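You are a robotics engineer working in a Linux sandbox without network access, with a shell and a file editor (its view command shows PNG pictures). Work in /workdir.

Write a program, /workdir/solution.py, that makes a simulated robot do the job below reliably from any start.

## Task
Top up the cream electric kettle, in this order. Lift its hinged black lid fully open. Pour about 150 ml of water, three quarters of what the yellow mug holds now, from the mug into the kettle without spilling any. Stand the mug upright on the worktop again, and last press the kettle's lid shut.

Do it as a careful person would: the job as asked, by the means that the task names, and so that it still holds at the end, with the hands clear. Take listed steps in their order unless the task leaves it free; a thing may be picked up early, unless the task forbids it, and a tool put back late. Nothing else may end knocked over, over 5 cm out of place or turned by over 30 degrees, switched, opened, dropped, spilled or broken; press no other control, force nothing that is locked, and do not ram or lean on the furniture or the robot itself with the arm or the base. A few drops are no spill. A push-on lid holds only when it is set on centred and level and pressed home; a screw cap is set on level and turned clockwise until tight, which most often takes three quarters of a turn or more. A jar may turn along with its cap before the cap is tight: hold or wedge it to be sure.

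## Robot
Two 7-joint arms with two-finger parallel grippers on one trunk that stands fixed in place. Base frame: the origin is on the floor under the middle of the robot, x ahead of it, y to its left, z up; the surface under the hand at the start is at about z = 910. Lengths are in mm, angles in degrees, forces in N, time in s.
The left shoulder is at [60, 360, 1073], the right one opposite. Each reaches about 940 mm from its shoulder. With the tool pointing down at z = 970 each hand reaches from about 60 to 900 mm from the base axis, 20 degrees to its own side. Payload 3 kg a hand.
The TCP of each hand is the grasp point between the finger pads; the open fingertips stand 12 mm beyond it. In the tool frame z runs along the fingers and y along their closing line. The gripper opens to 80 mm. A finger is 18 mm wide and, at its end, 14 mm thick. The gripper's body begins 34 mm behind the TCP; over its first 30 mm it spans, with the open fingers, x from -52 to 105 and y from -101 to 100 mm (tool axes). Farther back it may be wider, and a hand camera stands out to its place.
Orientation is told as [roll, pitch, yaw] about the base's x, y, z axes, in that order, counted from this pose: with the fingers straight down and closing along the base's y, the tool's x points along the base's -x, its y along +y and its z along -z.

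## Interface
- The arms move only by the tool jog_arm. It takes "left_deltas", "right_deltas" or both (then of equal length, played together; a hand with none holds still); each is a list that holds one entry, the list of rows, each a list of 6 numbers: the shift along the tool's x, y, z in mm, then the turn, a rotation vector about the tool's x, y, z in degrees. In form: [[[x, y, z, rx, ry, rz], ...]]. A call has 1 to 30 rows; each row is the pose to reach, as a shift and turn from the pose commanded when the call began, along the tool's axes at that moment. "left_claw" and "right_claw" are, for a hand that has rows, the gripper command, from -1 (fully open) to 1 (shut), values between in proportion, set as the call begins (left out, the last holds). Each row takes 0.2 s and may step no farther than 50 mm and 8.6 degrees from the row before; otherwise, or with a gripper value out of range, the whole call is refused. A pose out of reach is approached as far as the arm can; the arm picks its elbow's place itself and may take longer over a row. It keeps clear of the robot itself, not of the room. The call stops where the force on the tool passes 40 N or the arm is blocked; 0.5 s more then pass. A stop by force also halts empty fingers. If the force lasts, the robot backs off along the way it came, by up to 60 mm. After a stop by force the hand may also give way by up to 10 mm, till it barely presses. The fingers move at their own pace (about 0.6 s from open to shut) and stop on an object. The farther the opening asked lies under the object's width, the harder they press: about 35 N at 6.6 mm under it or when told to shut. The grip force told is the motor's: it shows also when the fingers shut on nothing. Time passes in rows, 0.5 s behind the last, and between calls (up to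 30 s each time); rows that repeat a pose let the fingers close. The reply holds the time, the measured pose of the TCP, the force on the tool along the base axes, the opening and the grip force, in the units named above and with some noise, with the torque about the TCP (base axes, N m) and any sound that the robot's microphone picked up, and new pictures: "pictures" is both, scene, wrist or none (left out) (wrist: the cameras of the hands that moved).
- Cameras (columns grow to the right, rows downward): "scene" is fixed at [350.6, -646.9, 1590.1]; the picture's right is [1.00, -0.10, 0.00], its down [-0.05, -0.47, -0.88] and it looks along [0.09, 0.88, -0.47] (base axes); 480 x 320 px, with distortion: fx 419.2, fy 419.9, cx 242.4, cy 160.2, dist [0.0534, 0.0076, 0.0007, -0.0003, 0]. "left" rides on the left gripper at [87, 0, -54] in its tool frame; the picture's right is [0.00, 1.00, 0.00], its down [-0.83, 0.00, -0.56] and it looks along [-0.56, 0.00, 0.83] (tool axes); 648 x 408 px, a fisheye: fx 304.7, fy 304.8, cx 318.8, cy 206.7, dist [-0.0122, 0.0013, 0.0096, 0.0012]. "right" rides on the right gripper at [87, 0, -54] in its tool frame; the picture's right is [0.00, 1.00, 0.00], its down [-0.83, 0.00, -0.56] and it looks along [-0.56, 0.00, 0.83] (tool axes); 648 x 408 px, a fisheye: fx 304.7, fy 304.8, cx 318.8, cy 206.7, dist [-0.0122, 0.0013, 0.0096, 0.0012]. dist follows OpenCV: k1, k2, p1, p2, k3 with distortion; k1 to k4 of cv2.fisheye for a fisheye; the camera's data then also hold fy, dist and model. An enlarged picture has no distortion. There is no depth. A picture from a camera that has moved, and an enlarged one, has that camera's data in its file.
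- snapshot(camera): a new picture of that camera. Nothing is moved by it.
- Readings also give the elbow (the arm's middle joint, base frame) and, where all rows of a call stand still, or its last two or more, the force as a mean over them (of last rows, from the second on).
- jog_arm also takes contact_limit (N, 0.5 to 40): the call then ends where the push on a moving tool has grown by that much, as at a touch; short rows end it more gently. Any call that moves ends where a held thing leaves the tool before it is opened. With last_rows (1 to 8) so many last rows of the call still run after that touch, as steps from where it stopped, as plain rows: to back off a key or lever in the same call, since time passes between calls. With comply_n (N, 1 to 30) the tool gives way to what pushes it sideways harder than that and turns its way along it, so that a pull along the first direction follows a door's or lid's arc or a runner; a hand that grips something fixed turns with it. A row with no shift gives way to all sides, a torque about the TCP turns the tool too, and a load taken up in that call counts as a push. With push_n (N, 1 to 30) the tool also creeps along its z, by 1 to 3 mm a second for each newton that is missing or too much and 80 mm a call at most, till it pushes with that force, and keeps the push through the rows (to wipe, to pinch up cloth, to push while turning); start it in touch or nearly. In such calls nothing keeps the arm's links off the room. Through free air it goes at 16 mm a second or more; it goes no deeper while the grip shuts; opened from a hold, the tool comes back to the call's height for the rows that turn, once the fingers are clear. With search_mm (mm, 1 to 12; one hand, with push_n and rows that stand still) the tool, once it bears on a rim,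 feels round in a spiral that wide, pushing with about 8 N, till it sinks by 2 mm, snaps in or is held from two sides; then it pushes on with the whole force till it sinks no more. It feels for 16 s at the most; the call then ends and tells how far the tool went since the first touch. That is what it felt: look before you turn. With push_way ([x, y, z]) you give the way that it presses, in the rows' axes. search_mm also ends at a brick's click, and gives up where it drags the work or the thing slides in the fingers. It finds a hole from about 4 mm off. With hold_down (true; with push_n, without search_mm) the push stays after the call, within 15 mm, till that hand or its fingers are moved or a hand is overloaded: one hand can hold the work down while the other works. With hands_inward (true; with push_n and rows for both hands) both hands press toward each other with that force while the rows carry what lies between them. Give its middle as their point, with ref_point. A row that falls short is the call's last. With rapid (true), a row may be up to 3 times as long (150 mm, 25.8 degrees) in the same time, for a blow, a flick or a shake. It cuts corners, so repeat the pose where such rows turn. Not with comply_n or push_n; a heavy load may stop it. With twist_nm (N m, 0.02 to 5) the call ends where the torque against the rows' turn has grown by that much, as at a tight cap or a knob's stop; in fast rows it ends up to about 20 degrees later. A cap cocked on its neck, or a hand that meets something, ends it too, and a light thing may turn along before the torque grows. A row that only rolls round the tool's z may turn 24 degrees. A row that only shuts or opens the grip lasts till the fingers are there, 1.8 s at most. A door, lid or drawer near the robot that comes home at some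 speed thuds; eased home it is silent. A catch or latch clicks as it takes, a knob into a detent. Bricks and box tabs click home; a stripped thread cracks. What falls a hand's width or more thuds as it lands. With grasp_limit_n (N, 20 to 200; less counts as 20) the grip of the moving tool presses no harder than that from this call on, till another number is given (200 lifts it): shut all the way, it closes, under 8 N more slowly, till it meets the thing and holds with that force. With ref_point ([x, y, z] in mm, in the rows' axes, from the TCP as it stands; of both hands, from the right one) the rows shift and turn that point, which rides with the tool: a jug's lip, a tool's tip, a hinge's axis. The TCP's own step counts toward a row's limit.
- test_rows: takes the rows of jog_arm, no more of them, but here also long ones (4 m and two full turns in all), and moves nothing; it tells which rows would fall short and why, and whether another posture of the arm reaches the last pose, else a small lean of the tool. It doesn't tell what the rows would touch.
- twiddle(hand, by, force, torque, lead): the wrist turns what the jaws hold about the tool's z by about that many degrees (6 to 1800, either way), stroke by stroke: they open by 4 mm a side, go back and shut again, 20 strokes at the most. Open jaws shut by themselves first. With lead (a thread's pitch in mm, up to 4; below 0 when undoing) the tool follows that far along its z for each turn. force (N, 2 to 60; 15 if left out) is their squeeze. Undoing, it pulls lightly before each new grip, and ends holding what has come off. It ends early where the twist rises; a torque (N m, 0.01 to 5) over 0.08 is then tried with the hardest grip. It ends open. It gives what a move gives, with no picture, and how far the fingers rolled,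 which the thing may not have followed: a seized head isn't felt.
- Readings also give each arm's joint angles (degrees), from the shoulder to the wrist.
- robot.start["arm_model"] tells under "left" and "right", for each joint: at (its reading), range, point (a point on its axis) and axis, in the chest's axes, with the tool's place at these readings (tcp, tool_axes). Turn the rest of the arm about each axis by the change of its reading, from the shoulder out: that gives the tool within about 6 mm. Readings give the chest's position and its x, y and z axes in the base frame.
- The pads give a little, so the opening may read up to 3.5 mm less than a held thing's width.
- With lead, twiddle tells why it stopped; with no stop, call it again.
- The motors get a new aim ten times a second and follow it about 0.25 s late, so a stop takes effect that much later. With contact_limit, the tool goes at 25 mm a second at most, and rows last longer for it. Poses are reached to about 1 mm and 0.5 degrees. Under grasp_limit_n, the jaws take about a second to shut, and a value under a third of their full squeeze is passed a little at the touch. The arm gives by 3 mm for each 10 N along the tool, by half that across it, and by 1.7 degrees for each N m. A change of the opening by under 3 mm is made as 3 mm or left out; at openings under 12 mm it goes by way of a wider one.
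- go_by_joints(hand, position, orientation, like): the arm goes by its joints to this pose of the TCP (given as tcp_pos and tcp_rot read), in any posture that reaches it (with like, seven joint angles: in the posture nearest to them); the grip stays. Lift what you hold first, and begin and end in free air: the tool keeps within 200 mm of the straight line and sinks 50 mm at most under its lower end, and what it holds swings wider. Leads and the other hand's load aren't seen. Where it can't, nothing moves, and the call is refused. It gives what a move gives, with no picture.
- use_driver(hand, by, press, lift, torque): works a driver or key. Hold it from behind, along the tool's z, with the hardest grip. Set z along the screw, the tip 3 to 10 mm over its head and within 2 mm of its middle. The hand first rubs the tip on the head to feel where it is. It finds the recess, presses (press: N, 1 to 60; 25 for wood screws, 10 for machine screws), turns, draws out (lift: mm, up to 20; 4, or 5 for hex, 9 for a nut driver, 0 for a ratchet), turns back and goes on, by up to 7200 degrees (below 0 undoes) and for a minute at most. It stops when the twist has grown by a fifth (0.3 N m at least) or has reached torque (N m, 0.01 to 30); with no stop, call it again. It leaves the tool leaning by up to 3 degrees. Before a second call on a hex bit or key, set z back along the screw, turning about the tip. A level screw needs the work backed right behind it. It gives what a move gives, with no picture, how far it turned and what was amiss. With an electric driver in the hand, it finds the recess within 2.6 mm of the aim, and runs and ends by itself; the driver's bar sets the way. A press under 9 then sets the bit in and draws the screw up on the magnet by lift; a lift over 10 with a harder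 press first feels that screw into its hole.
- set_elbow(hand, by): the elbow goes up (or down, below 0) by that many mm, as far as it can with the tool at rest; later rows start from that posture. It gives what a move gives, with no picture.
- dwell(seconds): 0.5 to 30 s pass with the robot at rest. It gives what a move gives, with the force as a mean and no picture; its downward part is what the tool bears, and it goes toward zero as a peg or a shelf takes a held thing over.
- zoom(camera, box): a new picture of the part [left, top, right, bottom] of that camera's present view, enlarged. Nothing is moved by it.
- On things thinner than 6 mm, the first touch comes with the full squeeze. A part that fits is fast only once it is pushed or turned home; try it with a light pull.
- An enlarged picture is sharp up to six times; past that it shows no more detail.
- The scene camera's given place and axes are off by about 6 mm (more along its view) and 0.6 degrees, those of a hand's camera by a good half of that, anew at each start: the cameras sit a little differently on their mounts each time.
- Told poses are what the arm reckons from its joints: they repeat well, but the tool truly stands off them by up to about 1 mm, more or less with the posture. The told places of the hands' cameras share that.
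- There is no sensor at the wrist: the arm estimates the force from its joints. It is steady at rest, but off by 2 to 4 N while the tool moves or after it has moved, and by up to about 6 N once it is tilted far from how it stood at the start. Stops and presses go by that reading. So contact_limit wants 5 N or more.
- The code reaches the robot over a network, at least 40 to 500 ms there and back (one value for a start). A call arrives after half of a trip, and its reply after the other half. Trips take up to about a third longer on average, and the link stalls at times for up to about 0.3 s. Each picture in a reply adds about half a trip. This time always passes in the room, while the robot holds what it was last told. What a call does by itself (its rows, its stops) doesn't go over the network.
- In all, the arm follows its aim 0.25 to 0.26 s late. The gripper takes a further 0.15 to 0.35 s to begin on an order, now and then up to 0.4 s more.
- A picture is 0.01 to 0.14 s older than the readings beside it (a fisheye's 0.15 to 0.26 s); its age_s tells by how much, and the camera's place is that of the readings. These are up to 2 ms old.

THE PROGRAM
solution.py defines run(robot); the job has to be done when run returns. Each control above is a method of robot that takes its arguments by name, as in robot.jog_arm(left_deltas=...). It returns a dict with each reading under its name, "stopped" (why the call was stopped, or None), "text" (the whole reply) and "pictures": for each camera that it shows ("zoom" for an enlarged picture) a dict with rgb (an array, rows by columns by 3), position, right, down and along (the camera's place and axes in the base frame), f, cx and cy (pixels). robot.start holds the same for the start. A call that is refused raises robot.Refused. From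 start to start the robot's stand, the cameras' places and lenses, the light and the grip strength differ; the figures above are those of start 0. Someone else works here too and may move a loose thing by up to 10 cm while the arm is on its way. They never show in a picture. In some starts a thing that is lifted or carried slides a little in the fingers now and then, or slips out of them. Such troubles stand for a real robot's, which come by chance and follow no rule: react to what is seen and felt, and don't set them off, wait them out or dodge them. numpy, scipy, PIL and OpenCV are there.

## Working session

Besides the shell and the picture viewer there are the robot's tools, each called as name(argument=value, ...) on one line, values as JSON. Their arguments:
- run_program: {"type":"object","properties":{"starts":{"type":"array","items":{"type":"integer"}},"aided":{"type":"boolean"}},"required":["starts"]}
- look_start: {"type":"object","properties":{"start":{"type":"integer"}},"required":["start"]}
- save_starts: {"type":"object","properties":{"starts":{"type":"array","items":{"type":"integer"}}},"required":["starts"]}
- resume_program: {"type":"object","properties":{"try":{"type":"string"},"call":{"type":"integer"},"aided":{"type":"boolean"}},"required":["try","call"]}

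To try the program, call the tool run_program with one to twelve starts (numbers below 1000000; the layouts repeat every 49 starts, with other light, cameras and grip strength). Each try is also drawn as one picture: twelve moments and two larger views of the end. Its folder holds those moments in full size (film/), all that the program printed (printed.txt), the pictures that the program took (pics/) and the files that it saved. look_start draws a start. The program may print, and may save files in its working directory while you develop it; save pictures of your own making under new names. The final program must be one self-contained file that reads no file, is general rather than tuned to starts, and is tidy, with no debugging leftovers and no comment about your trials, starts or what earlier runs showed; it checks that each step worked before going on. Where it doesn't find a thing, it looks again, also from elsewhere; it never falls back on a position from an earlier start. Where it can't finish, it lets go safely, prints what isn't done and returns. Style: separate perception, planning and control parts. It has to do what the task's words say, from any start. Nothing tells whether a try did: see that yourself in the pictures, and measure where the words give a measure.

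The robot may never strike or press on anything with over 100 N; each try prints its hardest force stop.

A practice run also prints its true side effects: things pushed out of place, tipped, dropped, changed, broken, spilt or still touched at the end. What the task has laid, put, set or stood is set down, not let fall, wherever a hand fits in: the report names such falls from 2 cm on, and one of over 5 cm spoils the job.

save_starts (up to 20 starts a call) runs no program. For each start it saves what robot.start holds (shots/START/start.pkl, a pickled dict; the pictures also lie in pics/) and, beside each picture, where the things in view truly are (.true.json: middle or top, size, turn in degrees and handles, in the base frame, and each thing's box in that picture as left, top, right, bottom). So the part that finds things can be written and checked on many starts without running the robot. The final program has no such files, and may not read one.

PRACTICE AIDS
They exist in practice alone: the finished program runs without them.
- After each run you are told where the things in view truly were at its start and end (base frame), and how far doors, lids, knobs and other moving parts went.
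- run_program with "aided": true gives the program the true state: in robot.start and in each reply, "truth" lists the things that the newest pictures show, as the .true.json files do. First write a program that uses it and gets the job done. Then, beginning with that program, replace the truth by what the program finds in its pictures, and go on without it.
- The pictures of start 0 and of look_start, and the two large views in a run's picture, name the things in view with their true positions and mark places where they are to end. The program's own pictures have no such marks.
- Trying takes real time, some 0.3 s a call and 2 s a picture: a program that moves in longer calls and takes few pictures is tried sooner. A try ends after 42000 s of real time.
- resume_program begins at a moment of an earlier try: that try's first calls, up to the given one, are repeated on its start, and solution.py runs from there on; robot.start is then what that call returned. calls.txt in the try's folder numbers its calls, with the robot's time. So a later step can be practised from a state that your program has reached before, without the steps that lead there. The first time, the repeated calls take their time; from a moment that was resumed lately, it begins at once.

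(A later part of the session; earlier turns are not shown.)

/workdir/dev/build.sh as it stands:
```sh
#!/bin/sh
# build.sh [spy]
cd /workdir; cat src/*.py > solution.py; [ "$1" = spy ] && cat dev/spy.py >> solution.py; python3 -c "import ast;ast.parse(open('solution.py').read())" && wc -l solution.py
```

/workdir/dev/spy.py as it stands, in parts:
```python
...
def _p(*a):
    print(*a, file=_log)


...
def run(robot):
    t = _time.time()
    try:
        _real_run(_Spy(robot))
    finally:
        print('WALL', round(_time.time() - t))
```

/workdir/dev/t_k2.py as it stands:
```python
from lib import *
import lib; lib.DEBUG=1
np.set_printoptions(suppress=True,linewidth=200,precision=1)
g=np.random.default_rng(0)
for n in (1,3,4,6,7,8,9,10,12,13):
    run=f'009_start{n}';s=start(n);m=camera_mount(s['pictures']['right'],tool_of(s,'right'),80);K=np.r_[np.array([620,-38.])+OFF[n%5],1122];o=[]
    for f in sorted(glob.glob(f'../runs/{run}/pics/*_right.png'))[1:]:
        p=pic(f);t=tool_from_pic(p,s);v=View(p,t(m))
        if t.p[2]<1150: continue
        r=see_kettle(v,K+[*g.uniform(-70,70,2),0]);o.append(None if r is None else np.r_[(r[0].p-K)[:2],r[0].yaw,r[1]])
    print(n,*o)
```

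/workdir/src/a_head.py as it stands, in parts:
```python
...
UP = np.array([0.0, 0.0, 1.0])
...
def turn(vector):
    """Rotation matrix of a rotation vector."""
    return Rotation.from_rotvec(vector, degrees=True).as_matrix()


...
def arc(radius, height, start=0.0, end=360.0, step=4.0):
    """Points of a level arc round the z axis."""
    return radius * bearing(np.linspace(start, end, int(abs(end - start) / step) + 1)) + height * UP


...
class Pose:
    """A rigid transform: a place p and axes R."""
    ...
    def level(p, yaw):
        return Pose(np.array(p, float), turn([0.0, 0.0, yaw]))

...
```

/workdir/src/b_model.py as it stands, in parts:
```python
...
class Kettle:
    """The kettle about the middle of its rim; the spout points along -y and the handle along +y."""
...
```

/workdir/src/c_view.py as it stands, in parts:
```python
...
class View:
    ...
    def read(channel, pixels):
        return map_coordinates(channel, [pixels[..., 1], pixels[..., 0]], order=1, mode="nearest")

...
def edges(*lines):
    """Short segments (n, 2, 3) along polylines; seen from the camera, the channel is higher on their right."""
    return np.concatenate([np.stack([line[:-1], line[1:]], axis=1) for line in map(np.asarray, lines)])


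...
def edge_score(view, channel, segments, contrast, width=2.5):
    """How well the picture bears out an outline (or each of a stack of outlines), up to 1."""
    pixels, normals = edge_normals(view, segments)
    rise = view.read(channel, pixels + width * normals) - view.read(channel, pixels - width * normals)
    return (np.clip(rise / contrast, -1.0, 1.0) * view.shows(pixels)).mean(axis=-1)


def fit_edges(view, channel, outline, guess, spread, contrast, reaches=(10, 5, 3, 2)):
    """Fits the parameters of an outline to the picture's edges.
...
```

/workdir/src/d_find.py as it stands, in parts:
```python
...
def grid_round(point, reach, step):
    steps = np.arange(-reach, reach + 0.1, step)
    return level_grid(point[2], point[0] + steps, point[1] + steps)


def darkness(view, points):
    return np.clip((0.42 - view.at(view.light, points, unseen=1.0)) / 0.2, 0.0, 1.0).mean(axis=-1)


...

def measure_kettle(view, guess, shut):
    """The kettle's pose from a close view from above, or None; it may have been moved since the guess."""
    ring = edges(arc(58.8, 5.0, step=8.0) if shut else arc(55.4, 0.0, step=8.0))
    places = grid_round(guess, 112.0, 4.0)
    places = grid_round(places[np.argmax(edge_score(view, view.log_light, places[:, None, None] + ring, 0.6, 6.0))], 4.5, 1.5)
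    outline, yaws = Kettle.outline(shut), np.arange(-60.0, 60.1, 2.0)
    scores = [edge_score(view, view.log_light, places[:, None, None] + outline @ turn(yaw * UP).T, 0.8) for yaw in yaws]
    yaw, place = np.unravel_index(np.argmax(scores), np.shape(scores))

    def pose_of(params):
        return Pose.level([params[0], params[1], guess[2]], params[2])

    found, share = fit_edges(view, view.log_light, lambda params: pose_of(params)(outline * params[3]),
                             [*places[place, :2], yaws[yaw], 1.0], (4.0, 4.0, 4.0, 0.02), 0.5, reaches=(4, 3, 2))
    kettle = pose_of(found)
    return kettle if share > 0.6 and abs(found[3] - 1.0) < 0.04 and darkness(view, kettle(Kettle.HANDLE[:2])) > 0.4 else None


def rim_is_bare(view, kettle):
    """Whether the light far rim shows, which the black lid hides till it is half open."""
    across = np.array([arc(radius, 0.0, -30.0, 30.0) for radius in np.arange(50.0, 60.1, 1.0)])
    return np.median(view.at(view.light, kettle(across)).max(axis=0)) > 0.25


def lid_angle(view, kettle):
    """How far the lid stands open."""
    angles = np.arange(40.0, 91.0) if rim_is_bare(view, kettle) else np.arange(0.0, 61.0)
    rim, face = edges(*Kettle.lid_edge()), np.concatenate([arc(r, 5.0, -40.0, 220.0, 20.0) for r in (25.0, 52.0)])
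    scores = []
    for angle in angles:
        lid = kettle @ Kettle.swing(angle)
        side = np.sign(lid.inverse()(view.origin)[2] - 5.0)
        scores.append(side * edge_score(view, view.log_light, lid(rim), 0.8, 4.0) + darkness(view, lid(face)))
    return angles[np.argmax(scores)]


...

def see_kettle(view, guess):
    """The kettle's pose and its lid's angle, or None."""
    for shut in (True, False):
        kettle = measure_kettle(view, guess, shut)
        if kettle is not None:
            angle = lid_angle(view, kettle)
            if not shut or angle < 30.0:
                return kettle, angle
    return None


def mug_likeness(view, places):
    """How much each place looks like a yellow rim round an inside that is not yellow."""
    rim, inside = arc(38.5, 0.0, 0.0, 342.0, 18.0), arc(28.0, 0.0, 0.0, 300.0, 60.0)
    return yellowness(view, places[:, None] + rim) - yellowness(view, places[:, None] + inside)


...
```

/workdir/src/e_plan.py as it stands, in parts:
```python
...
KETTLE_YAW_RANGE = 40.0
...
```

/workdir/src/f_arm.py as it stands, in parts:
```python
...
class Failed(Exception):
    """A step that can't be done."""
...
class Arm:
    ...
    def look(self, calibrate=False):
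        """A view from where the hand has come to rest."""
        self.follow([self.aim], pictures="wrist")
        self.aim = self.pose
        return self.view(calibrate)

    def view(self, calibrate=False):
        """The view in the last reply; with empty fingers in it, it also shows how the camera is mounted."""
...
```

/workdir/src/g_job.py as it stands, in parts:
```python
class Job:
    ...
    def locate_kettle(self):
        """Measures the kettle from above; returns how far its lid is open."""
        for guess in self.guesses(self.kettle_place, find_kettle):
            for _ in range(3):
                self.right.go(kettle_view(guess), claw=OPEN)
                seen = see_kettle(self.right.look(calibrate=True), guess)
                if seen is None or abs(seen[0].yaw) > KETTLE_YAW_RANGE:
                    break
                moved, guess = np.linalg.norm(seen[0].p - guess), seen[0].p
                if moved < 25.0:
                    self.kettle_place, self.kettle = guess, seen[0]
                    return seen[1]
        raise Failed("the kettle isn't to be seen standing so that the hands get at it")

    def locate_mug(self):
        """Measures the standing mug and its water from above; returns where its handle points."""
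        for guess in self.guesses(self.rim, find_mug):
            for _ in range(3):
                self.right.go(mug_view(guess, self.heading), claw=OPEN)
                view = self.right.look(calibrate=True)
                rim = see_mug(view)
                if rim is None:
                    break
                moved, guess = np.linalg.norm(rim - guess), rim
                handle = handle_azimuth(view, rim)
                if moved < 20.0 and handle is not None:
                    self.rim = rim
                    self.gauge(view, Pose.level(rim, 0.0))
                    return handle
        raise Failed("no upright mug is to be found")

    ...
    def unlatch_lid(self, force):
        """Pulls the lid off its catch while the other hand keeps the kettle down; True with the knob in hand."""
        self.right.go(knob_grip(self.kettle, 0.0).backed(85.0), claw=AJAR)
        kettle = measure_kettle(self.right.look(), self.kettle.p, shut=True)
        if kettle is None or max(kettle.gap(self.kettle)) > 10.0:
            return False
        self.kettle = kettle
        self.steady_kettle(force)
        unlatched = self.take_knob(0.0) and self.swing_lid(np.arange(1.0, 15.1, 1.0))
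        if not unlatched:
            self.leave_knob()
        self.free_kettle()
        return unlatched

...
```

```bash
cd /workdir; python3 - <<'EOF'
s=open('src/d_find.py').read()
a=s.index('def measure_kettle'); b=s.index('def rim_is_bare')
new='''def fit_kettle(view, guess, shut):
    """The best pose for the outline of the shut or the open kettle, and how well it fits, up to 1."""
    ring = edges(arc(58.8, 5.0, step=8.0) if shut else arc(55.4, 0.0, step=8.0))
    places = grid_round(guess, 112.0, 4.0)
    rough = places[np.argmax(edge_score(view, view.log_light, places[:, None, None] + ring, 0.6, 6.0))]
    places, yaws, outline = grid_round(rough, 4.5, 1.5), np.arange(-60.0, 60.1, 2.0), Kettle.outline(shut)
    scores = [edge_score(view, view.log_light, places[:, None, None] + outline @ turn(yaw * UP).T, 0.8) for yaw in yaws]
    yaw, place = np.unravel_index(np.argmax(scores), np.shape(scores))

    def pose_of(params):
        return Pose.level([params[0], params[1], guess[2]], params[2])

    found, share = fit_edges(view, view.log_light, lambda params: pose_of(params)(outline * params[3]),
                             [*places[place, :2], yaws[yaw], 1.0], (4.0, 4.0, 4.0, 0.02), 0.5, reaches=(4, 3, 2))
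    return pose_of(found), share - 6.0 * abs(found[3] - 1.0)


def measure_kettle(view, guess):
    """The kettle's pose from a close view from above, or None; it may have been moved since the guess."""
    kettle, quality = max((fit_kettle(view, guess, shut) for shut in (True, False)), key=lambda fit: fit[1])
    return kettle if quality > 0.5 and darkness(view, kettle(Kettle.HANDLE[:2])) > 0.4 else None


'''
s=s[:a]+new+s[b:]
a=s.index('def see_kettle'); b=s.index('def mug_likeness')
s=s[:a]+s[b:]
s=s.replace("np.arange(40.0, 91.0) if","np.arange(40.0, Kettle.OPEN + 3.0) if")
open('src/d_find.py','w').write(s)
s=open('src/g_job.py').read()
old=s[s.index("                seen = see_kettle("):s.index('        raise Failed("the kettle isn')]
new='''                view = self.right.look(calibrate=True)
                kettle = measure_kettle(view, guess)
                if kettle is None or abs(kettle.yaw) > KETTLE_YAW_RANGE:
                    break
                moved, guess = np.linalg.norm(kettle.p - guess), kettle.p
                if moved < 25.0:
                    self.kettle_place, self.kettle = guess, kettle
                    return lid_angle(view, kettle)
'''
s=s.replace(old,new).replace("self.kettle.p, shut=True)","self.kettle.p)")
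open('src/g_job.py','w').write(s)
s=open('dev/t_k2.py').read()
s=s.replace("r=see_kettle(v,K+[*g.uniform(-70,70,2),0]);o.append(None if r is None else np.r_[(r[0].p-K)[:2],r[0].yaw,r[1]])","r=measure_kettle(v,K+[*g.uniform(-70,70,2),0]);o.append(None if r is None else np.r_[(r.p-K)[:2],r.yaw,lid_angle(v,r)])")
open('dev/t_k2.py','w').write(s)
EOF
cd dev; time python3 t_k2.py; cd ..; dev/build.sh spy
```

```text
1 [-1.2 -0.8  1.5  2. ] [-1.1 -1.7  0.9  1. ] [-0.1 -1.4  1.4 81. ] [-0.1 -1.1  1.6 80. ] [ 0.6 -0.6  2.7  3. ]
3 [2.7 1.1 1.5 0. ] [2.  0.7 1.1 0. ] [ 3.2  0.8  1.  81. ] [ 3.   0.7  1.  81. ] [3.1 1.3 2.4 1. ]
4 [-0.6 -0.7  1.6  1. ] [-0.4 -0.7  0.5  0. ] [-0.5  0.6  0.7 80. ] [-0.4  0.4  0.5 81. ] [-0.   0.4  1.4  1. ]
6 [-1.8 -1.4  1.4  2. ] [-1.1 -2.   1.   1. ] [-1.2 -1.3  1.3 81. ] [-1.3 -1.1  1.4 81. ] [-0.9 -0.7  2.4  3. ]
7 [0.2 1.7 2.  0. ] [-0.6  1.1  1.   0. ] [ 0.7  1.5  2.  81. ] [ 0.8  1.5  1.8 81. ] [2.9 1.4 3.4 0. ]
8 [-0.4 -1.2  1.6  2. ] [-0.2 -2.   1.   0. ] [ 0.9 -0.8  0.8 80. ] [ 0.6 -1.   1.3 81. ] [ 0.9 -0.3  2.3  2. ]
9 [-0.6 -0.1  1.1  2. ] [-0.2 -0.3  0.8  0. ] [-0.6  1.1  0.7 80. ] [-0.8  0.9  0.6 80. ] [-0.6  1.5  1.2  0. ]
10 [0.6 1.2 2.  1. ] [0.7 0.6 1.  0. ] [ 1.2  0.6  2.  81. ] [ 1.   0.6  2.1 81. ] [2.5 0.6 3.3 2. ]
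12 [ 1.9 -0.   1.2  1. ] [ 1.4 -0.1  0.5  0. ] [ 2.1  0.   0.5 81. ] [ 2.2 -0.   0.4 81. ] [2.9 0.3 1.8 1. ]
13 [ 1.7 -1.2  0.5  2. ] [ 1.7 -1.1 -0.   0. ] [ 2.4  0.3 -0.4 81. ] [ 2.   0.5 -0.6 80. ] [0.5 0.2 0.2 2. ]
996 solution.py
real	0m31.364s
user	0m30.534s
sys	0m0.787s
```

run_program(starts=[0,1,2,3,4], aided=true)

```text
start 0: the program crashed; ended at 71 s after 31 calls; force stops 0; side effects: tea mug is still touched; picture: runs/010_start0/film.png
truly, at the start (base frame, mm): kettle lid middle [619.0, -35.0, 1125.0], turned to -0.0 degrees (shut 0.0, open 82.0); mug middle [399.0, 114.0, 956.0], turned -60.0 degrees; kettle middle [620.0, -7.0, 1024.0], turned 90.0 degrees; cooker side unit worktop top [588.0, -1150.0, 910.0], turned -90.0 degrees; toaster lever middle [601.0, -400.0, 1036.0], slid to -0.0 (shut 0.0, open 76.0)
truly, at the end (base frame, mm): kettle lid middle [620.0, 14.0, 1182.0], turned to 82.0 degrees (shut 0.0, open 82.0); mug middle [401.0, 113.0, 1076.0], turned -62.0 degrees; kettle middle [621.0, -8.0, 1024.0], turned 91.0 degrees; teaspoon middle [370.0, -60.0, 917.0], turned 80.0 degrees; frying pan middle [502.0, 331.0, 963.0], turned -60.0 degrees; cooker oven dial middle [290.0, 345.0, 857.0], turned to 0.0 degrees (shut 0.0, open 260.0); kettle base middle [620.0, -38.0, 921.0], turned 90.0 degrees; kettle switch middle [717.0, 17.0, 948.0], turned to 0.0 degrees (shut 0.0, open 14.0); tea bag middle [743.0, 175.0, 918.0], turned -88.0 degrees; cooker front right knob middle [290.0, 449.0, 857.0], turned to 180.0 degrees (shut 180.0, open 0.0); tea bag dish middle [780.0, 170.0, 925.0], turned -90.0 degrees; tea bag middle [795.0, 174.0, 918.0], turned -93.0 degrees
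truly, parts that move: kettle lid turns from 0 (shut) to 82 (open) degrees: -0 at the start, -0 to 82 on the way, 82 at the end; toaster lever slides from 0 (shut) to 76 (open) mm: -0 at the start, -0 to -0 on the way, -0 at the end; toaster browning dial turns from 0 (shut) to 250 (open) degrees: 100 at the start, 100 to 100 on the way, 100 at the end; kettle switch turns from 0 (shut) to 14 (open) degrees: 0 at the start, 0 to 0 on the way, 0 at the end; kettle base socket switch turns from -10 (shut) to 10 (open) degrees: 10 at the start, 10 to 10 on the way, 10 at the end; toaster socket switch turns from -10 (shut) to 10 (open) degrees: 10 at the start, 10 to 10 on the way, 10 at the end; toaster cancel button slides from 0 (shut) to 2 (open) mm: -0 at the start, -0 to -0 on the way, -0 at the end; cooker oven dial turns from 0 (shut) to 260 (open) degrees: 0 at the start, 0 to 0 on the way, 0 at the end
WALL 203
Traceback (most recent call last):
numpy._core._exceptions._UFuncOutputCastingError: Cannot cast ufunc 'multiply' output from dtype('float64') to dtype('bool') with casting rule 'same_kind'

During handling of the above exception, another exception occurred:

Traceback (most recent call last):
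  File "solution.py", line 994, in run
    _real_run(_Spy(robot))
    ~~~~~~~~~^^^^^^^^^^^^^
  File "solution.py", line 936, in run
    job.pour()
    ~~~~~~~~^^
  File "solution.py", line 906, in pour
    kettle_stayed = self.pour_from_hand()
  File "solution.py", line 876, in pour_from_hand
    if not kettle_in_place(view, self.kettle):
           ~~~~~~~~~~~~~~~^^^^^^^^^^^^^^^^^^^
  File "solution.py", line 983, in g
    t = _time.process_time(); x = f(*a, **k); _p('      >', name, [b for b in a if isinstance(b, bool)] or '', _show(x), f'{_time.process_time()-t:.2f}s'); return x
                                                                                                               ~~~~~^^^
  File "solution.py", line 977, in _show
    return None if x is None else np.round(x, 1)
                                  ~~~~~~~~^^^^^^
numpy._core._exceptions._UFuncOutputCastingError: Cannot cast ufunc 'multiply' output from dtype('float64') to dtype('bool') with casting rule 'same_kind'

start 1: the program crashed; ended at 74 s after 31 calls; force stops 0; side effects: tea mug is still touched; picture: runs/010_start1/film.png
truly, at the start (base frame, mm): kettle lid middle [719.0, -85.0, 1125.0], turned to -0.0 degrees (shut 0.0, open 82.0); mug middle [499.0, 64.0, 956.0], turned -60.0 degrees; kettle middle [720.0, -57.0, 1024.0], turned 90.0 degrees; cooker side unit worktop top [688.0, -1200.0, 910.0], turned -90.0 degrees
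truly, at the end (base frame, mm): kettle lid middle [719.0, -36.0, 1182.0], turned to 81.7 degrees (shut 0.0, open 82.0); mug middle [501.0, 63.0, 1076.0], turned -60.0 degrees; kettle middle [720.0, -58.0, 1024.0], turned 91.0 degrees; teaspoon middle [470.0, -110.0, 917.0], turned 80.0 degrees; frying pan middle [602.0, 281.0, 963.0], turned -60.0 degrees; cooker oven dial middle [390.0, 295.0, 857.0], turned to 0.0 degrees (shut 0.0, open 260.0); kettle base middle [720.0, -88.0, 921.0], turned 90.0 degrees; kettle switch middle [816.0, -32.0, 948.0], turned to 0.0 degrees (shut 0.0, open 14.0); tea bag middle [843.0, 125.0, 918.0], turned -88.0 degrees; cooker front right knob middle [390.0, 399.0, 857.0], turned to 180.0 degrees (shut 180.0, open 0.0); tea bag dish middle [880.0, 120.0, 925.0], turned -90.0 degrees; tea bag middle [895.0, 124.0, 918.0], turned -93.0 degrees
truly, parts that move: kettle lid turns from 0 (shut) to 82 (open) degrees: -0 at the start, -0 to 81.8 on the way, 81.7 at the end; kettle switch turns from 0 (shut) to 14 (open) degrees: 0 at the start, 0 to 0 on the way, 0 at the end; kettle base socket switch turns from -10 (shut) to 10 (open) degrees: 10 at the start, 10 to 10 on the way, 10 at the end; toaster lever slides from 0 (shut) to 76 (open) mm: -0 at the start, -0 to -0 on the way, -0 at the end; toaster socket switch turns from -10 (shut) to 10 (open) degrees: 10 at the start, 10 to 10 on the way, 10 at the end; toaster cancel button slides from 0 (shut) to 2 (open) mm: -0 at the start, -0 to -0 on the way, -0 at the end; cooker oven dial turns from 0 (shut) to 260 (open) degrees: 0 at the start, 0 to 0 on the way, 0 at the end; cooker front right knob turns from 180 (shut) to 0 (open) degrees: 180 at the start, 180 to 180 on the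 way, 180 at the end
WALL 189
Traceback (most recent call last):
numpy._core._exceptions._UFuncOutputCastingError: Cannot cast ufunc 'multiply' output from dtype('float64') to dtype('bool') with casting rule 'same_kind'

During handling of the above exception, another exception occurred:

Traceback (most recent call last):
  File "solution.py", line 994, in run
    _real_run(_Spy(robot))
    ~~~~~~~~~^^^^^^^^^^^^^
  File "solution.py", line 936, in run
    job.pour()
    ~~~~~~~~^^
  File "solution.py", line 906, in pour
    kettle_stayed = self.pour_from_hand()
  File "solution.py", line 876, in pour_from_hand
    if not kettle_in_place(view, self.kettle):
           ~~~~~~~~~~~~~~~^^^^^^^^^^^^^^^^^^^
  File "solution.py", line 983, in g
    t = _time.process_time(); x = f(*a, **k); _p('      >', name, [b for b in a if isinstance(b, bool)] or '', _show(x), f'{_time.process_time()-t:.2f}s'); return x
                                                                                                               ~~~~~^^^
  File "solution.py", line 977, in _show
    return None if x is None else np.round(x, 1)
                                  ~~~~~~~~^^^^^^
numpy._core._exceptions._UFuncOutputCastingError: Cannot cast ufunc 'multiply' output from dtype('float64') to dtype('bool') with casting rule 'same_kind'

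start 2: the program crashed; ended at 77 s after 31 calls; force stops 0; side effects: tea mug is still touched; picture: runs/010_start2/film.png
truly, at the start (base frame, mm): kettle lid middle [619.0, -85.0, 1125.0], turned to -0.0 degrees (shut 0.0, open 82.0); mug middle [399.0, 64.0, 956.0], turned -60.0 degrees; kettle middle [620.0, -57.0, 1024.0], turned 90.0 degrees
truly, at the end (base frame, mm): kettle lid middle [619.0, -36.0, 1182.0], turned to 81.8 degrees (shut 0.0, open 82.0); mug middle [400.0, 62.0, 1076.0], turned -60.0 degrees; kettle middle [620.0, -58.0, 1024.0], turned 90.0 degrees; teaspoon middle [370.0, -110.0, 917.0], turned 80.0 degrees; frying pan middle [502.0, 281.0, 963.0], turned -60.0 degrees; cooker oven dial middle [290.0, 295.0, 857.0], turned to 0.0 degrees (shut 0.0, open 260.0); kettle base middle [620.0, -88.0, 921.0], turned 90.0 degrees; kettle switch middle [717.0, -34.0, 948.0], turned to 0.0 degrees (shut 0.0, open 14.0); tea bag middle [743.0, 125.0, 918.0], turned -88.0 degrees; cooker front right knob middle [290.0, 399.0, 857.0], turned to 180.0 degrees (shut 180.0, open 0.0); tea bag dish middle [780.0, 120.0, 925.0], turned -90.0 degrees; saucepan lid middle [458.0, 633.0, 1035.0], turned -60.0 degrees; tea bag middle [795.0, 124.0, 918.0], turned -93.0 degrees
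truly, parts that move: kettle lid turns from 0 (shut) to 82 (open) degrees: -0 at the start, -0 to 81.8 on the way, 81.8 at the end; toaster lever slides from 0 (shut) to 76 (open) mm: -0 at the start, -0 to -0 on the way, -0 at the end; kettle switch turns from 0 (shut) to 14 (open) degrees: 0 at the start, 0 to 0 on the way, 0 at the end; kettle base socket switch turns from -10 (shut) to 10 (open) degrees: 10 at the start, 10 to 10 on the way, 10 at the end; toaster socket switch turns from -10 (shut) to 10 (open) degrees: 10 at the start, 10 to 10 on the way, 10 at the end; toaster cancel button slides from 0 (shut) to 2 (open) mm: -0 at the start, -0 to -0 on the way, -0 at the end; cooker oven dial turns from 0 (shut) to 260 (open) degrees: 0 at the start, 0 to 0 on the way, 0 at the end; cooker front right knob turns from 180 (shut) to 0 (open) degrees: 180 at the start, 180 to 180 on the way, 180 at the end
WALL 217
Traceback (most recent call last):
numpy._core._exceptions._UFuncOutputCastingError: Cannot cast ufunc 'multiply' output from dtype('float64') to dtype('bool') with casting rule 'same_kind'

During handling of the above exception, another exception occurred:

Traceback (most recent call last):
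  File "solution.py", line 994, in run
    _real_run(_Spy(robot))
    ~~~~~~~~~^^^^^^^^^^^^^
  File "solution.py", line 936, in run
    job.pour()
    ~~~~~~~~^^
  File "solution.py", line 906, in pour
    kettle_stayed = self.pour_from_hand()
  File "solution.py", line 876, in pour_from_hand
    if not kettle_in_place(view, self.kettle):
           ~~~~~~~~~~~~~~~^^^^^^^^^^^^^^^^^^^
  File "solution.py", line 983, in g
    t = _time.process_time(); x = f(*a, **k); _p('      >', name, [b for b in a if isinstance(b, bool)] or '', _show(x), f'{_time.process_time()-t:.2f}s'); return x
                                                                                                               ~~~~~^^^
  File "solution.py", line 977, in _show
    return None if x is None else np.round(x, 1)
                                  ~~~~~~~~^^^^^^
numpy._core._exceptions._UFuncOutputCastingError: Cannot cast ufunc 'multiply' output from dtype('float64') to dtype('bool') with casting rule 'same_kind'

start 3: the program crashed; ended at 84 s after 31 calls; force stops 0; side effects: tea mug is still touched; picture: runs/010_start3/film.png
truly, at the start (base frame, mm): kettle lid middle [669.0, -135.0, 1125.0], turned to -0.0 degrees (shut 0.0, open 82.0); mug middle [449.0, 14.0, 956.0], turned -60.0 degrees; kettle middle [670.0, -107.0, 1024.0], turned 90.0 degrees; cooker side unit worktop top [638.0, -1250.0, 910.0], turned -90.0 degrees
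truly, at the end (base frame, mm): kettle lid middle [670.0, -84.0, 1182.0], turned to 82.0 degrees (shut 0.0, open 82.0); mug middle [451.0, 13.0, 1076.0], turned -61.0 degrees; kettle middle [670.0, -106.0, 1024.0], turned 90.0 degrees; teaspoon middle [420.0, -160.0, 917.0], turned 80.0 degrees; frying pan middle [552.0, 231.0, 963.0], turned -60.0 degrees; cooker oven dial middle [340.0, 245.0, 857.0], turned to 0.0 degrees (shut 0.0, open 260.0); kettle base middle [670.0, -138.0, 921.0], turned 90.0 degrees; kettle switch middle [767.0, -81.0, 948.0], turned to 0.0 degrees (shut 0.0, open 14.0); tea bag middle [793.0, 75.0, 918.0], turned -88.0 degrees; cooker front right knob middle [340.0, 349.0, 857.0], turned to 180.0 degrees (shut 180.0, open 0.0); tea bag dish middle [830.0, 70.0, 925.0], turned -90.0 degrees; saucepan lid middle [508.0, 583.0, 1035.0], turned -60.0 degrees; tea bag middle [845.0, 74.0, 918.0], turned -93.0 degrees
truly, parts that move: kettle lid turns from 0 (shut) to 82 (open) degrees: -0 at the start, -0 to 82 on the way, 82 at the end; kettle switch turns from 0 (shut) to 14 (open) degrees: 0 at the start, 0 to 0 on the way, 0 at the end; kettle base socket switch turns from -10 (shut) to 10 (open) degrees: 10 at the start, 10 to 10 on the way, 10 at the end; toaster lever slides from 0 (shut) to 76 (open) mm: -0 at the start, -0 to -0 on the way, -0 at the end; toaster socket switch turns from -10 (shut) to 10 (open) degrees: 10 at the start, 10 to 10 on the way, 10 at the end; toaster cancel button slides from 0 (shut) to 2 (open) mm: -0 at the start, -0 to -0 on the way, -0 at the end; cooker oven dial turns from 0 (shut) to 260 (open) degrees: 0 at the start, 0 to 0 on the way, 0 at the end; cooker front right knob turns from 180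 (shut) to 0 (open) degrees: 180 at the start, 180 to 180 on the way, 180 at the end
WALL 237
Traceback (most recent call last):
numpy._core._exceptions._UFuncOutputCastingError: Cannot cast ufunc 'multiply' output from dtype('float64') to dtype('bool') with casting rule 'same_kind'

During handling of the above exception, another exception occurred:

Traceback (most recent call last):
  File "solution.py", line 994, in run
    _real_run(_Spy(robot))
    ~~~~~~~~~^^^^^^^^^^^^^
  File "solution.py", line 936, in run
    job.pour()
    ~~~~~~~~^^
  File "solution.py", line 906, in pour
    kettle_stayed = self.pour_from_hand()
  File "solution.py", line 876, in pour_from_hand
    if not kettle_in_place(view, self.kettle):
           ~~~~~~~~~~~~~~~^^^^^^^^^^^^^^^^^^^
  File "solution.py", line 983, in g
    t = _time.process_time(); x = f(*a, **k); _p('      >', name, [b for b in a if isinstance(b, bool)] or '', _show(x), f'{_time.process_time()-t:.2f}s'); return x
                                                                                                               ~~~~~^^^
  File "solution.py", line 977, in _show
    return None if x is None else np.round(x, 1)
                                  ~~~~~~~~^^^^^^
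numpy._core._exceptions._UFuncOutputCastingError: Cannot cast ufunc 'multiply' output from dtype('float64') to dtype('bool') with casting rule 'same_kind'

start 4: the program crashed; ended at 76 s after 31 calls; force stops 0; side effects: tea mug is still touched; picture: runs/010_start4/film.png
truly, at the start (base frame, mm): kettle lid middle [669.0, -85.0, 1125.0], turned to -0.0 degrees (shut 0.0, open 82.0); mug middle [449.0, 64.0, 956.0], turned -60.0 degrees; kettle middle [670.0, -57.0, 1024.0], turned 90.0 degrees; toaster lever middle [651.0, -450.0, 1036.0], slid to -0.0 (shut 0.0, open 76.0); toaster middle [682.0, -450.0, 1005.0], turned -90.0 degrees; toaster browning dial middle [542.0, -480.0, 948.0], turned to 100.0 degrees (shut 0.0, open 250.0); toaster socket switch middle [941.0, -350.0, 1163.0], turned to 10.0 degrees (shut -10.0, open 10.0)
truly, at the end (base frame, mm): kettle lid middle [670.0, -34.0, 1182.0], turned to 81.8 degrees (shut 0.0, open 82.0); mug middle [453.0, 65.0, 1075.0], turned -56.0 degrees; kettle middle [670.0, -56.0, 1024.0], turned 90.0 degrees; teaspoon middle [420.0, -110.0, 917.0], turned 80.0 degrees; frying pan middle [552.0, 281.0, 963.0], turned -60.0 degrees; cooker oven dial middle [340.0, 295.0, 857.0], turned to 0.0 degrees (shut 0.0, open 260.0); kettle base middle [670.0, -88.0, 921.0], turned 90.0 degrees; kettle switch middle [767.0, -32.0, 948.0], turned to 0.0 degrees (shut 0.0, open 14.0); tea bag middle [793.0, 125.0, 918.0], turned -88.0 degrees; cooker front right knob middle [340.0, 399.0, 857.0], turned to 180.0 degrees (shut 180.0, open 0.0); tea bag dish middle [830.0, 120.0, 925.0], turned -90.0 degrees; tea bag middle [845.0, 124.0, 918.0], turned -93.0 degrees
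truly, parts that move: kettle lid turns from 0 (shut) to 82 (open) degrees: -0 at the start, -0 to 81.8 on the way, 81.8 at the end; toaster lever slides from 0 (shut) to 76 (open) mm: -0 at the start, -0 to -0 on the way, -0 at the end; toaster browning dial turns from 0 (shut) to 250 (open) degrees: 100 at the start, 100 to 100 on the way, 100 at the end; toaster socket switch turns from -10 (shut) to 10 (open) degrees: 10 at the start, 10 to 10 on the way, 10 at the end; kettle switch turns from 0 (shut) to 14 (open) degrees: 0 at the start, 0 to 0 on the way, 0 at the end; kettle base socket switch turns from -10 (shut) to 10 (open) degrees: 10 at the start, 10 to 10 on the way, 10 at the end; toaster cancel button slides from 0 (shut) to 2 (open) mm: -0 at the start, -0 to -0 on the way, -0 at the end; cooker oven dial turns from 0 (shut) to 260 (open) degrees: 0 at the start, 0 to 0 on the way, 0 at the end
WALL 217
Traceback (most recent call last):
numpy._core._exceptions._UFuncOutputCastingError: Cannot cast ufunc 'multiply' output from dtype('float64') to dtype('bool') with casting rule 'same_kind'

During handling of the above exception, another exception occurred:

Traceback (most recent call last):
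  File "solution.py", line 994, in run
    _real_run(_Spy(robot))
    ~~~~~~~~~^^^^^^^^^^^^^
  File "solution.py", line 936, in run
    job.pour()
    ~~~~~~~~^^
  File "solution.py", line 906, in pour
    kettle_stayed = self.pour_from_hand()
  File "solution.py", line 876, in pour_from_hand
    if not kettle_in_place(view, self.kettle):
           ~~~~~~~~~~~~~~~^^^^^^^^^^^^^^^^^^^
  File "solution.py", line 983, in g
    t = _time.process_time(); x = f(*a, **k); _p('      >', name, [b for b in a if isinstance(b, bool)] or '', _show(x), f'{_time.process_time()-t:.2f}s'); return x
                                                                                                               ~~~~~^^^
  File "solution.py", line 977, in _show
    return None if x is None else np.round(x, 1)
                                  ~~~~~~~~^^^^^^
numpy._core._exceptions._UFuncOutputCastingError: Cannot cast ufunc 'multiply' output from dtype('float64') to dtype('bool') with casting rule 'same_kind'
```

```bash
cd /workdir; python3 - <<'EOF'
s=open('dev/spy.py').read()
s=s.replace("    return None if x is None else np.round(x, 1)","    try:\n        return np.round(x, 1)\n    except Exception:\n        return x")
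s=s.replace("    finally:\n","    except Exception as e:\n        import traceback; _p(traceback.format_exc()); print('CRASH', repr(e))\n    finally:\n")
open('dev/spy.py','w').write(s)
EOF
dev/build.sh spy; sed -n '/^#24 /,$p' runs/010_start4/log.txt | cut -c1-220; for n in 0 1 2 3; do grep -E "measure_held|water_v|^#(29|30|31) " runs/010_start$n/log.txt | cut -c1-150; done
```

```text
1001 solution.py
#24 t=59.5 [1] right p=[546.6, -87.3, 1256.8] r=[-0.2, 48.1, 179.7] F=[-0.1, 0.9, -0.8] w=80.0 g=0.1 q=[46, -20, -11, 127, -48, 40, -117] {'pictures': 'wrist'} 
      > camera_mount  [ 84.8   1.2 -56.1] 0.13s
      > measure_kettle  Pose([ 672.   -86.9 1122. ], [0.  0.  0.7]) 0.39s
      > lid_angle  80.0 0.01s
#25 t=62.8 [10] right p=[397.6, 79.1, 1082.3] r=[0.7, 54.8, -179.5] F=[-0.4, 0.8, 0.0] w=80.0 g=0.1 q=[49, -6, 13, 133, -71, 48, -69] {'right_claw': -1.0} 
#26 t=63.6 [1] right p=[398.0, 79.0, 1082.3] r=[0.7, 54.7, -179.4] F=[-0.3, 1.2, -0.1] w=80.0 g=0.0 q=[49, -6, 13, 134, -71, 48, -69] {'pictures': 'wrist'} 
      > camera_mount  [ 84.8   1.2 -56.1] 0.10s
      > find_mug  [ 440.    80.  1002.5] 0.17s
      > measure_mug  [ 440.9   80.5 1002.5] 0.02s
      > handle_azimuth  -62.0 0.00s
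      > water_volume  204.4 0.01s
#27 t=66.0 [6] right p=[362.1, 87.1, 987.3] r=[-125.8, 89.4, 50.3] F=[-0.9, 0.0, -0.2] w=80.0 g=0.1 q=[58, 17, 21, 134, -101, 91, -30]  
#28 t=66.8 [1] right p=[361.9, 86.1, 987.0] r=[-121.2, 89.6, 54.9] F=[-0.8, 0.4, -0.6] w=80.0 g=0.1 q=[58, 17, 21, 135, -101, 91, -30] {'pictures': 'wrist'} 
      > find_mug  [ 444.    80.  1002.5] 0.16s
      > measure_mug  [ 442.2   79.6 1002.5] 0.02s
#29 t=71.2 [17] right p=[436.5, 80.7, 967.0] r=[152.4, 89.8, -31.5] F=[-4.4, 0.6, 0.0] w=80.0 g=0.1 q=[55, 21, 13, 131, -108, 85, -29] {'contact_limit': 8.0, 'pictures': 'wrist'} 
      TRUE mug {'centre': [450.0, 64.0, 956.0], 'yaw': -61.0, 'tilt': 0}
      > measure_held_mug  Pose([ 440.9   80.3 1003.6], [ 0.5  0.1 -3.9]) 0.08s
#30 t=73.4 [5] right p=[437.0, 80.5, 967.1] r=[80.9, 90.0, -103.0] F=[-2.7, 1.1, -0.9] w=77.7 g=36.6 q=[55, 21, 13, 131, -108, 85, -29] {'pictures': 'wrist', 'right_claw': 1.0} 
      TRUE mug {'centre': [451.0, 64.0, 956.0], 'yaw': -61.0, 'tilt': 0}
      > measure_held_mug  Pose([ 441.4   79.6 1003.6], [ 0.5  0.3 -3.9]) 0.07s
#31 t=75.4 [6] right p=[437.3, 81.1, 1087.3] r=[111.3, 89.8, -72.5] F=[-0.7, 0.8, -6.2] w=76.8 g=32.7 q=[54, 5, 14, 132, -105, 78, -41] {'pictures': 'wrist'} 
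      TRUE mug {'centre': [453.0, 65.0, 1075.0], 'yaw': -56.0, 'tilt': 1}
      > measure_held_mug  Pose([ 442.4   80.3 1123. ], [ 0.4  0.8 -3.8]) 0.08s
      > water_volume  203.4 0.02s
#29 t=67.0 [16] right p=[386.3, 129.5, 966.7] r=[-27.7, 89.9, 148.6] F=[-3.2, 1.1, 1.8] w=79.5 g=0.0 q=[62, 24, 14, 125, -102, 89, -31] {'contact_limi
      > measure_held_mug  Pose([ 391.   129.9 1002.4], [-0.2  0.2 -3.7]) 0.08s
#30 t=69.2 [5] right p=[386.5, 129.7, 966.7] r=[-8.7, 90.0, 167.1] F=[-2.0, -0.6, 2.9] w=78.1 g=35.1 q=[62, 25, 14, 125, -102, 90, -32] {'pictures': '
      > measure_held_mug  Pose([ 391.1  129.4 1002.5], [-0.3  0.2 -4.2]) 0.07s
#31 t=71.1 [6] right p=[387.2, 129.4, 1087.0] r=[-105.0, 89.8, 70.8] F=[-0.1, -0.9, -2.4] w=78.1 g=35.2 q=[60, 10, 16, 127, -99, 85, -43] {'pictures':
      > measure_held_mug  Pose([ 391.9  129.1 1123. ], [ 0.   0.  -4.2]) 0.08s
      > water_volume  199.5 0.02s
#29 t=70.3 [17] right p=[487.0, 80.3, 966.7] r=[-141.3, 89.8, 34.8] F=[-2.9, 2.8, 0.3] w=79.9 g=0.1 q=[67, 23, -5, 126, -110, 77, -28] {'contact_limit
      > measure_held_mug  Pose([ 491.6   79.9 1002.7], [-0.   0.1 -3.9]) 0.08s
#30 t=72.3 [5] right p=[487.0, 80.1, 966.7] r=[-144.6, 89.8, 31.5] F=[-1.8, 2.4, 0.9] w=77.8 g=22.7 q=[67, 23, -5, 126, -110, 77, -28] {'pictures': 'w
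      > measure_held_mug  Pose([ 491.6   79.8 1002.7], [-0.   0.1 -3.9]) 0.08s
#31 t=74.3 [6] right p=[487.1, 80.1, 1086.4] r=[-149.8, 89.5, 26.2] F=[-0.7, 1.8, -4.5] w=77.8 g=23.1 q=[66, 8, -4, 128, -108, 73, -40] {'pictures': '
      > measure_held_mug  Pose([ 491.5   79.8 1122.4], [ 0.1 -0.1 -4. ]) 0.08s
      > water_volume  200.5 0.01s
#29 t=72.1 [17] right p=[386.3, 79.2, 966.8] r=[-14.6, 89.9, 161.3] F=[-4.0, 0.9, 0.5] w=79.7 g=0.0 q=[64, 19, 10, 134, -102, 87, -28] {'contact_limit
      > measure_held_mug  Pose([ 391.1   78.8 1002.7], [ 0.2  0.3 -4.1]) 0.08s
#30 t=74.5 [5] right p=[386.3, 78.9, 966.9] r=[67.7, 89.9, -116.5] F=[-2.2, 0.2, 0.6] w=77.5 g=34.4 q=[64, 19, 10, 134, -102, 87, -28] {'pictures': 'w
      > measure_held_mug  Pose([ 391.3   78.  1002.7], [ 0.4  0.3 -4.2]) 0.08s
#31 t=76.7 [6] right p=[386.4, 77.5, 1086.2] r=[155.5, 89.7, -28.6] F=[-1.6, 1.4, -4.7] w=77.5 g=34.9 q=[62, 2, 11, 136, -100, 83, -41] {'pictures': '
      > measure_held_mug  Pose([ 391.3   76.8 1122.1], [ 0.2  0.  -4.1]) 0.08s
      > water_volume  202.5 0.02s
#29 t=79.2 [16] right p=[435.7, 31.7, 966.7] r=[-177.3, 90.0, -1.1] F=[-2.5, -3.5, 1.7] w=79.8 g=0.0 q=[54, 16, 11, 139, -110, 84, -25] {'contact_limi
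      > measure_held_mug  Pose([ 440.5   31.1 1003.7], [ 0.   0.1 -3.8]) 0.07s
#30 t=81.7 [5] right p=[436.5, 30.9, 966.9] r=[-176.7, 90.0, -0.6] F=[-1.0, -4.2, 0.9] w=77.8 g=42.1 q=[54, 16, 11, 139, -110, 84, -25] {'pictures': '
      > measure_held_mug  Pose([ 441.4   30.8 1003.9], [-0.   0.1 -3.9]) 0.07s
#31 t=84.0 [6] right p=[436.3, 30.6, 1086.7] r=[160.8, 90.0, -23.0] F=[0.6, -4.2, -4.6] w=77.8 g=42.1 q=[53, -2, 12, 141, -107, 76, -39] {'pictures': 
      > measure_held_mug  Pose([ 441.2   30.4 1123.6], [ 0.   0.2 -3.8]) 0.07s
```

run_program(starts=[1,2,3,4], aided=true)

```text
start 1: the program ran to its end; ended at 142 s after 63 calls; force stops 0; side effects: none; picture: runs/011_start1/film.png
truly, at the start (base frame, mm): kettle lid middle [719.0, -85.0, 1125.0], turned to -0.0 degrees (shut 0.0, open 82.0); mug middle [499.0, 64.0, 956.0], turned -60.0 degrees; kettle middle [720.0, -57.0, 1024.0], turned 90.0 degrees; cooker side unit worktop top [688.0, -1200.0, 910.0], turned -90.0 degrees
truly, at the end (base frame, mm): kettle lid middle [721.0, -85.0, 1125.0], turned to -0.0 degrees (shut 0.0, open 82.0); mug middle [501.0, 63.0, 956.0], turned -60.0 degrees; kettle middle [720.0, -57.0, 1024.0], turned 91.0 degrees; kettle base middle [720.0, -88.0, 921.0], turned 90.0 degrees; teaspoon middle [470.0, -110.0, 917.0], turned 80.0 degrees; kettle switch middle [816.0, -31.0, 948.0], turned to 0.0 degrees (shut 0.0, open 14.0); kettle base socket switch middle [991.0, 30.0, 1163.0], turned to 10.0 degrees (shut -10.0, open 10.0); toaster lever middle [701.0, -450.0, 1036.0], slid to -0.0 (shut 0.0, open 76.0); kettle base plug middle [994.0, 30.0, 1100.0], turned -90.0 degrees
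truly, parts that move: kettle lid turns from 0 (shut) to 82 (open) degrees: -0 at the start, -0 to 81.8 on the way, -0 at the end; kettle switch turns from 0 (shut) to 14 (open) degrees: 0 at the start, 0 to 0 on the way, 0 at the end; kettle base socket switch turns from -10 (shut) to 10 (open) degrees: 10 at the start, 10 to 10 on the way, 10 at the end; toaster lever slides from 0 (shut) to 76 (open) mm: -0 at the start, -0 to -0 on the way, -0 at the end; toaster socket switch turns from -10 (shut) to 10 (open) degrees: 10 at the start, 10 to 10 on the way, 10 at the end; toaster cancel button slides from 0 (shut) to 2 (open) mm: -0 at the start, -0 to -0 on the way, -0 at the end; cooker oven dial turns from 0 (shut) to 260 (open) degrees: 0 at the start, 0 to 0 on the way, 0 at the end; cooker front right knob turns from 180 (shut) to 0 (open) degrees: 180 at the start, 180 to 180 on the way, 180 at the end
Done: 145 ml of 200 ml poured.
WALL 596

start 2: the program ran to its end; ended at 150 s after 63 calls; force stops 0; side effects: none; picture: runs/011_start2/film.png
truly, at the start (base frame, mm): kettle lid middle [619.0, -85.0, 1125.0], turned to -0.0 degrees (shut 0.0, open 82.0); mug middle [399.0, 64.0, 956.0], turned -60.0 degrees; kettle middle [620.0, -57.0, 1024.0], turned 90.0 degrees
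truly, at the end (base frame, mm): kettle lid middle [621.0, -85.0, 1125.0], turned to -0.0 degrees (shut 0.0, open 82.0); mug middle [400.0, 65.0, 956.0], turned -56.0 degrees; kettle middle [621.0, -57.0, 1024.0], turned 90.0 degrees; kettle base middle [620.0, -88.0, 921.0], turned 90.0 degrees; teaspoon middle [370.0, -110.0, 917.0], turned 80.0 degrees; kettle switch middle [717.0, -32.0, 948.0], turned to 0.0 degrees (shut 0.0, open 14.0); kettle base socket switch middle [891.0, 30.0, 1163.0], turned to 10.0 degrees (shut -10.0, open 10.0); toaster lever middle [601.0, -450.0, 1036.0], slid to -0.0 (shut 0.0, open 76.0); kettle base plug middle [894.0, 30.0, 1100.0], turned -90.0 degrees; saucepan lid middle [458.0, 633.0, 1035.0], turned -60.0 degrees
truly, parts that move: kettle lid turns from 0 (shut) to 82 (open) degrees: -0 at the start, -0 to 82 on the way, -0 at the end; toaster lever slides from 0 (shut) to 76 (open) mm: -0 at the start, -0 to -0 on the way, -0 at the end; kettle switch turns from 0 (shut) to 14 (open) degrees: 0 at the start, 0 to 0 on the way, 0 at the end; kettle base socket switch turns from -10 (shut) to 10 (open) degrees: 10 at the start, 10 to 10 on the way, 10 at the end; toaster socket switch turns from -10 (shut) to 10 (open) degrees: 10 at the start, 10 to 10 on the way, 10 at the end; cooker oven dial turns from 0 (shut) to 260 (open) degrees: 0 at the start, 0 to 0 on the way, 0 at the end; cooker front right knob turns from 180 (shut) to 0 (open) degrees: 180 at the start, 180 to 180 on the way, 180 at the end; cooker back right knob turns from 180 (shut) to 0 (open) degrees: 180 at the start, 180 to 180 on the way, 180 at the end
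Done: 150 ml of 200 ml poured.
WALL 624

start 3: the program ran to its end; ended at 159 s after 63 calls; force stops 0; side effects: none; picture: runs/011_start3/film.png
truly, at the start (base frame, mm): kettle lid middle [669.0, -135.0, 1125.0], turned to -0.0 degrees (shut 0.0, open 82.0); mug middle [449.0, 14.0, 956.0], turned -60.0 degrees; kettle middle [670.0, -107.0, 1024.0], turned 90.0 degrees; cooker side unit worktop top [638.0, -1250.0, 910.0], turned -90.0 degrees
truly, at the end (base frame, mm): kettle lid middle [670.0, -132.0, 1125.0], turned to -0.0 degrees (shut 0.0, open 82.0); mug middle [453.0, 16.0, 956.0], turned -56.0 degrees; kettle middle [670.0, -104.0, 1024.0], turned 91.0 degrees; kettle base middle [670.0, -138.0, 921.0], turned 90.0 degrees; teaspoon middle [420.0, -160.0, 917.0], turned 80.0 degrees; kettle switch middle [767.0, -79.0, 948.0], turned to 0.0 degrees (shut 0.0, open 14.0); kettle base socket switch middle [941.0, -20.0, 1163.0], turned to 10.0 degrees (shut -10.0, open 10.0); kettle base plug middle [944.0, -20.0, 1100.0], turned -90.0 degrees; toaster lever middle [651.0, -500.0, 1036.0], slid to -0.0 (shut 0.0, open 76.0); saucepan lid middle [508.0, 583.0, 1035.0], turned -60.0 degrees
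truly, parts that move: kettle lid turns from 0 (shut) to 82 (open) degrees: -0 at the start, -0 to 81.8 on the way, -0 at the end; kettle switch turns from 0 (shut) to 14 (open) degrees: 0 at the start, 0 to 0 on the way, 0 at the end; kettle base socket switch turns from -10 (shut) to 10 (open) degrees: 10 at the start, 10 to 10 on the way, 10 at the end; toaster lever slides from 0 (shut) to 76 (open) mm: -0 at the start, -0 to -0 on the way, -0 at the end; toaster socket switch turns from -10 (shut) to 10 (open) degrees: 10 at the start, 10 to 10 on the way, 10 at the end; toaster cancel button slides from 0 (shut) to 2 (open) mm: -0 at the start, -0 to -0 on the way, -0 at the end; cooker oven dial turns from 0 (shut) to 260 (open) degrees: 0 at the start, 0 to 0 on the way, 0 at the end; cooker front right knob turns from 180 (shut) to 0 (open) degrees: 180 at the start, 180 to 180 on the way, 180 at the end
Done: 145 ml of 202 ml poured.
WALL 655

start 4: the program ran to its end; ended at 146 s after 63 calls; force stops 0; side effects: none; picture: runs/011_start4/film.png
truly, at the start (base frame, mm): kettle lid middle [669.0, -85.0, 1125.0], turned to -0.0 degrees (shut 0.0, open 82.0); mug middle [449.0, 64.0, 956.0], turned -60.0 degrees; kettle middle [670.0, -57.0, 1024.0], turned 90.0 degrees; toaster lever middle [651.0, -450.0, 1036.0], slid to -0.0 (shut 0.0, open 76.0); toaster middle [682.0, -450.0, 1005.0], turned -90.0 degrees; toaster browning dial middle [542.0, -480.0, 948.0], turned to 100.0 degrees (shut 0.0, open 250.0); toaster socket switch middle [941.0, -350.0, 1163.0], turned to 10.0 degrees (shut -10.0, open 10.0)
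truly, at the end (base frame, mm): kettle lid middle [672.0, -85.0, 1125.0], turned to -0.0 degrees (shut 0.0, open 82.0); mug middle [452.0, 64.0, 956.0], turned -58.0 degrees; kettle middle [672.0, -57.0, 1024.0], turned 90.0 degrees; kettle base middle [670.0, -88.0, 921.0], turned 90.0 degrees; teaspoon middle [420.0, -110.0, 917.0], turned 80.0 degrees; kettle switch middle [769.0, -33.0, 948.0], turned to 0.0 degrees (shut 0.0, open 14.0); kettle base socket switch middle [941.0, 30.0, 1163.0], turned to 10.0 degrees (shut -10.0, open 10.0); kettle base plug middle [944.0, 30.0, 1100.0], turned -90.0 degrees; toaster lever middle [651.0, -450.0, 1036.0], slid to -0.0 (shut 0.0, open 76.0)
truly, parts that move: kettle lid turns from 0 (shut) to 82 (open) degrees: -0 at the start, -0 to 82 on the way, -0 at the end; toaster lever slides from 0 (shut) to 76 (open) mm: -0 at the start, -0 to -0 on the way, -0 at the end; toaster browning dial turns from 0 (shut) to 250 (open) degrees: 100 at the start, 100 to 100 on the way, 100 at the end; toaster socket switch turns from -10 (shut) to 10 (open) degrees: 10 at the start, 10 to 10 on the way, 10 at the end; kettle switch turns from 0 (shut) to 14 (open) degrees: 0 at the start, 0 to 0 on the way, 0 at the end; kettle base socket switch turns from -10 (shut) to 10 (open) degrees: 10 at the start, 10 to 10 on the way, 10 at the end; toaster cancel button slides from 0 (shut) to 2 (open) mm: -0 at the start, -0 to -0 on the way, -0 at the end; cooker oven dial turns from 0 (shut) to 260 (open) degrees: 0 at the start, 0 to 0 on the way, 0 at the end
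Done: 144 ml of 204 ml poured.
WALL 599
```

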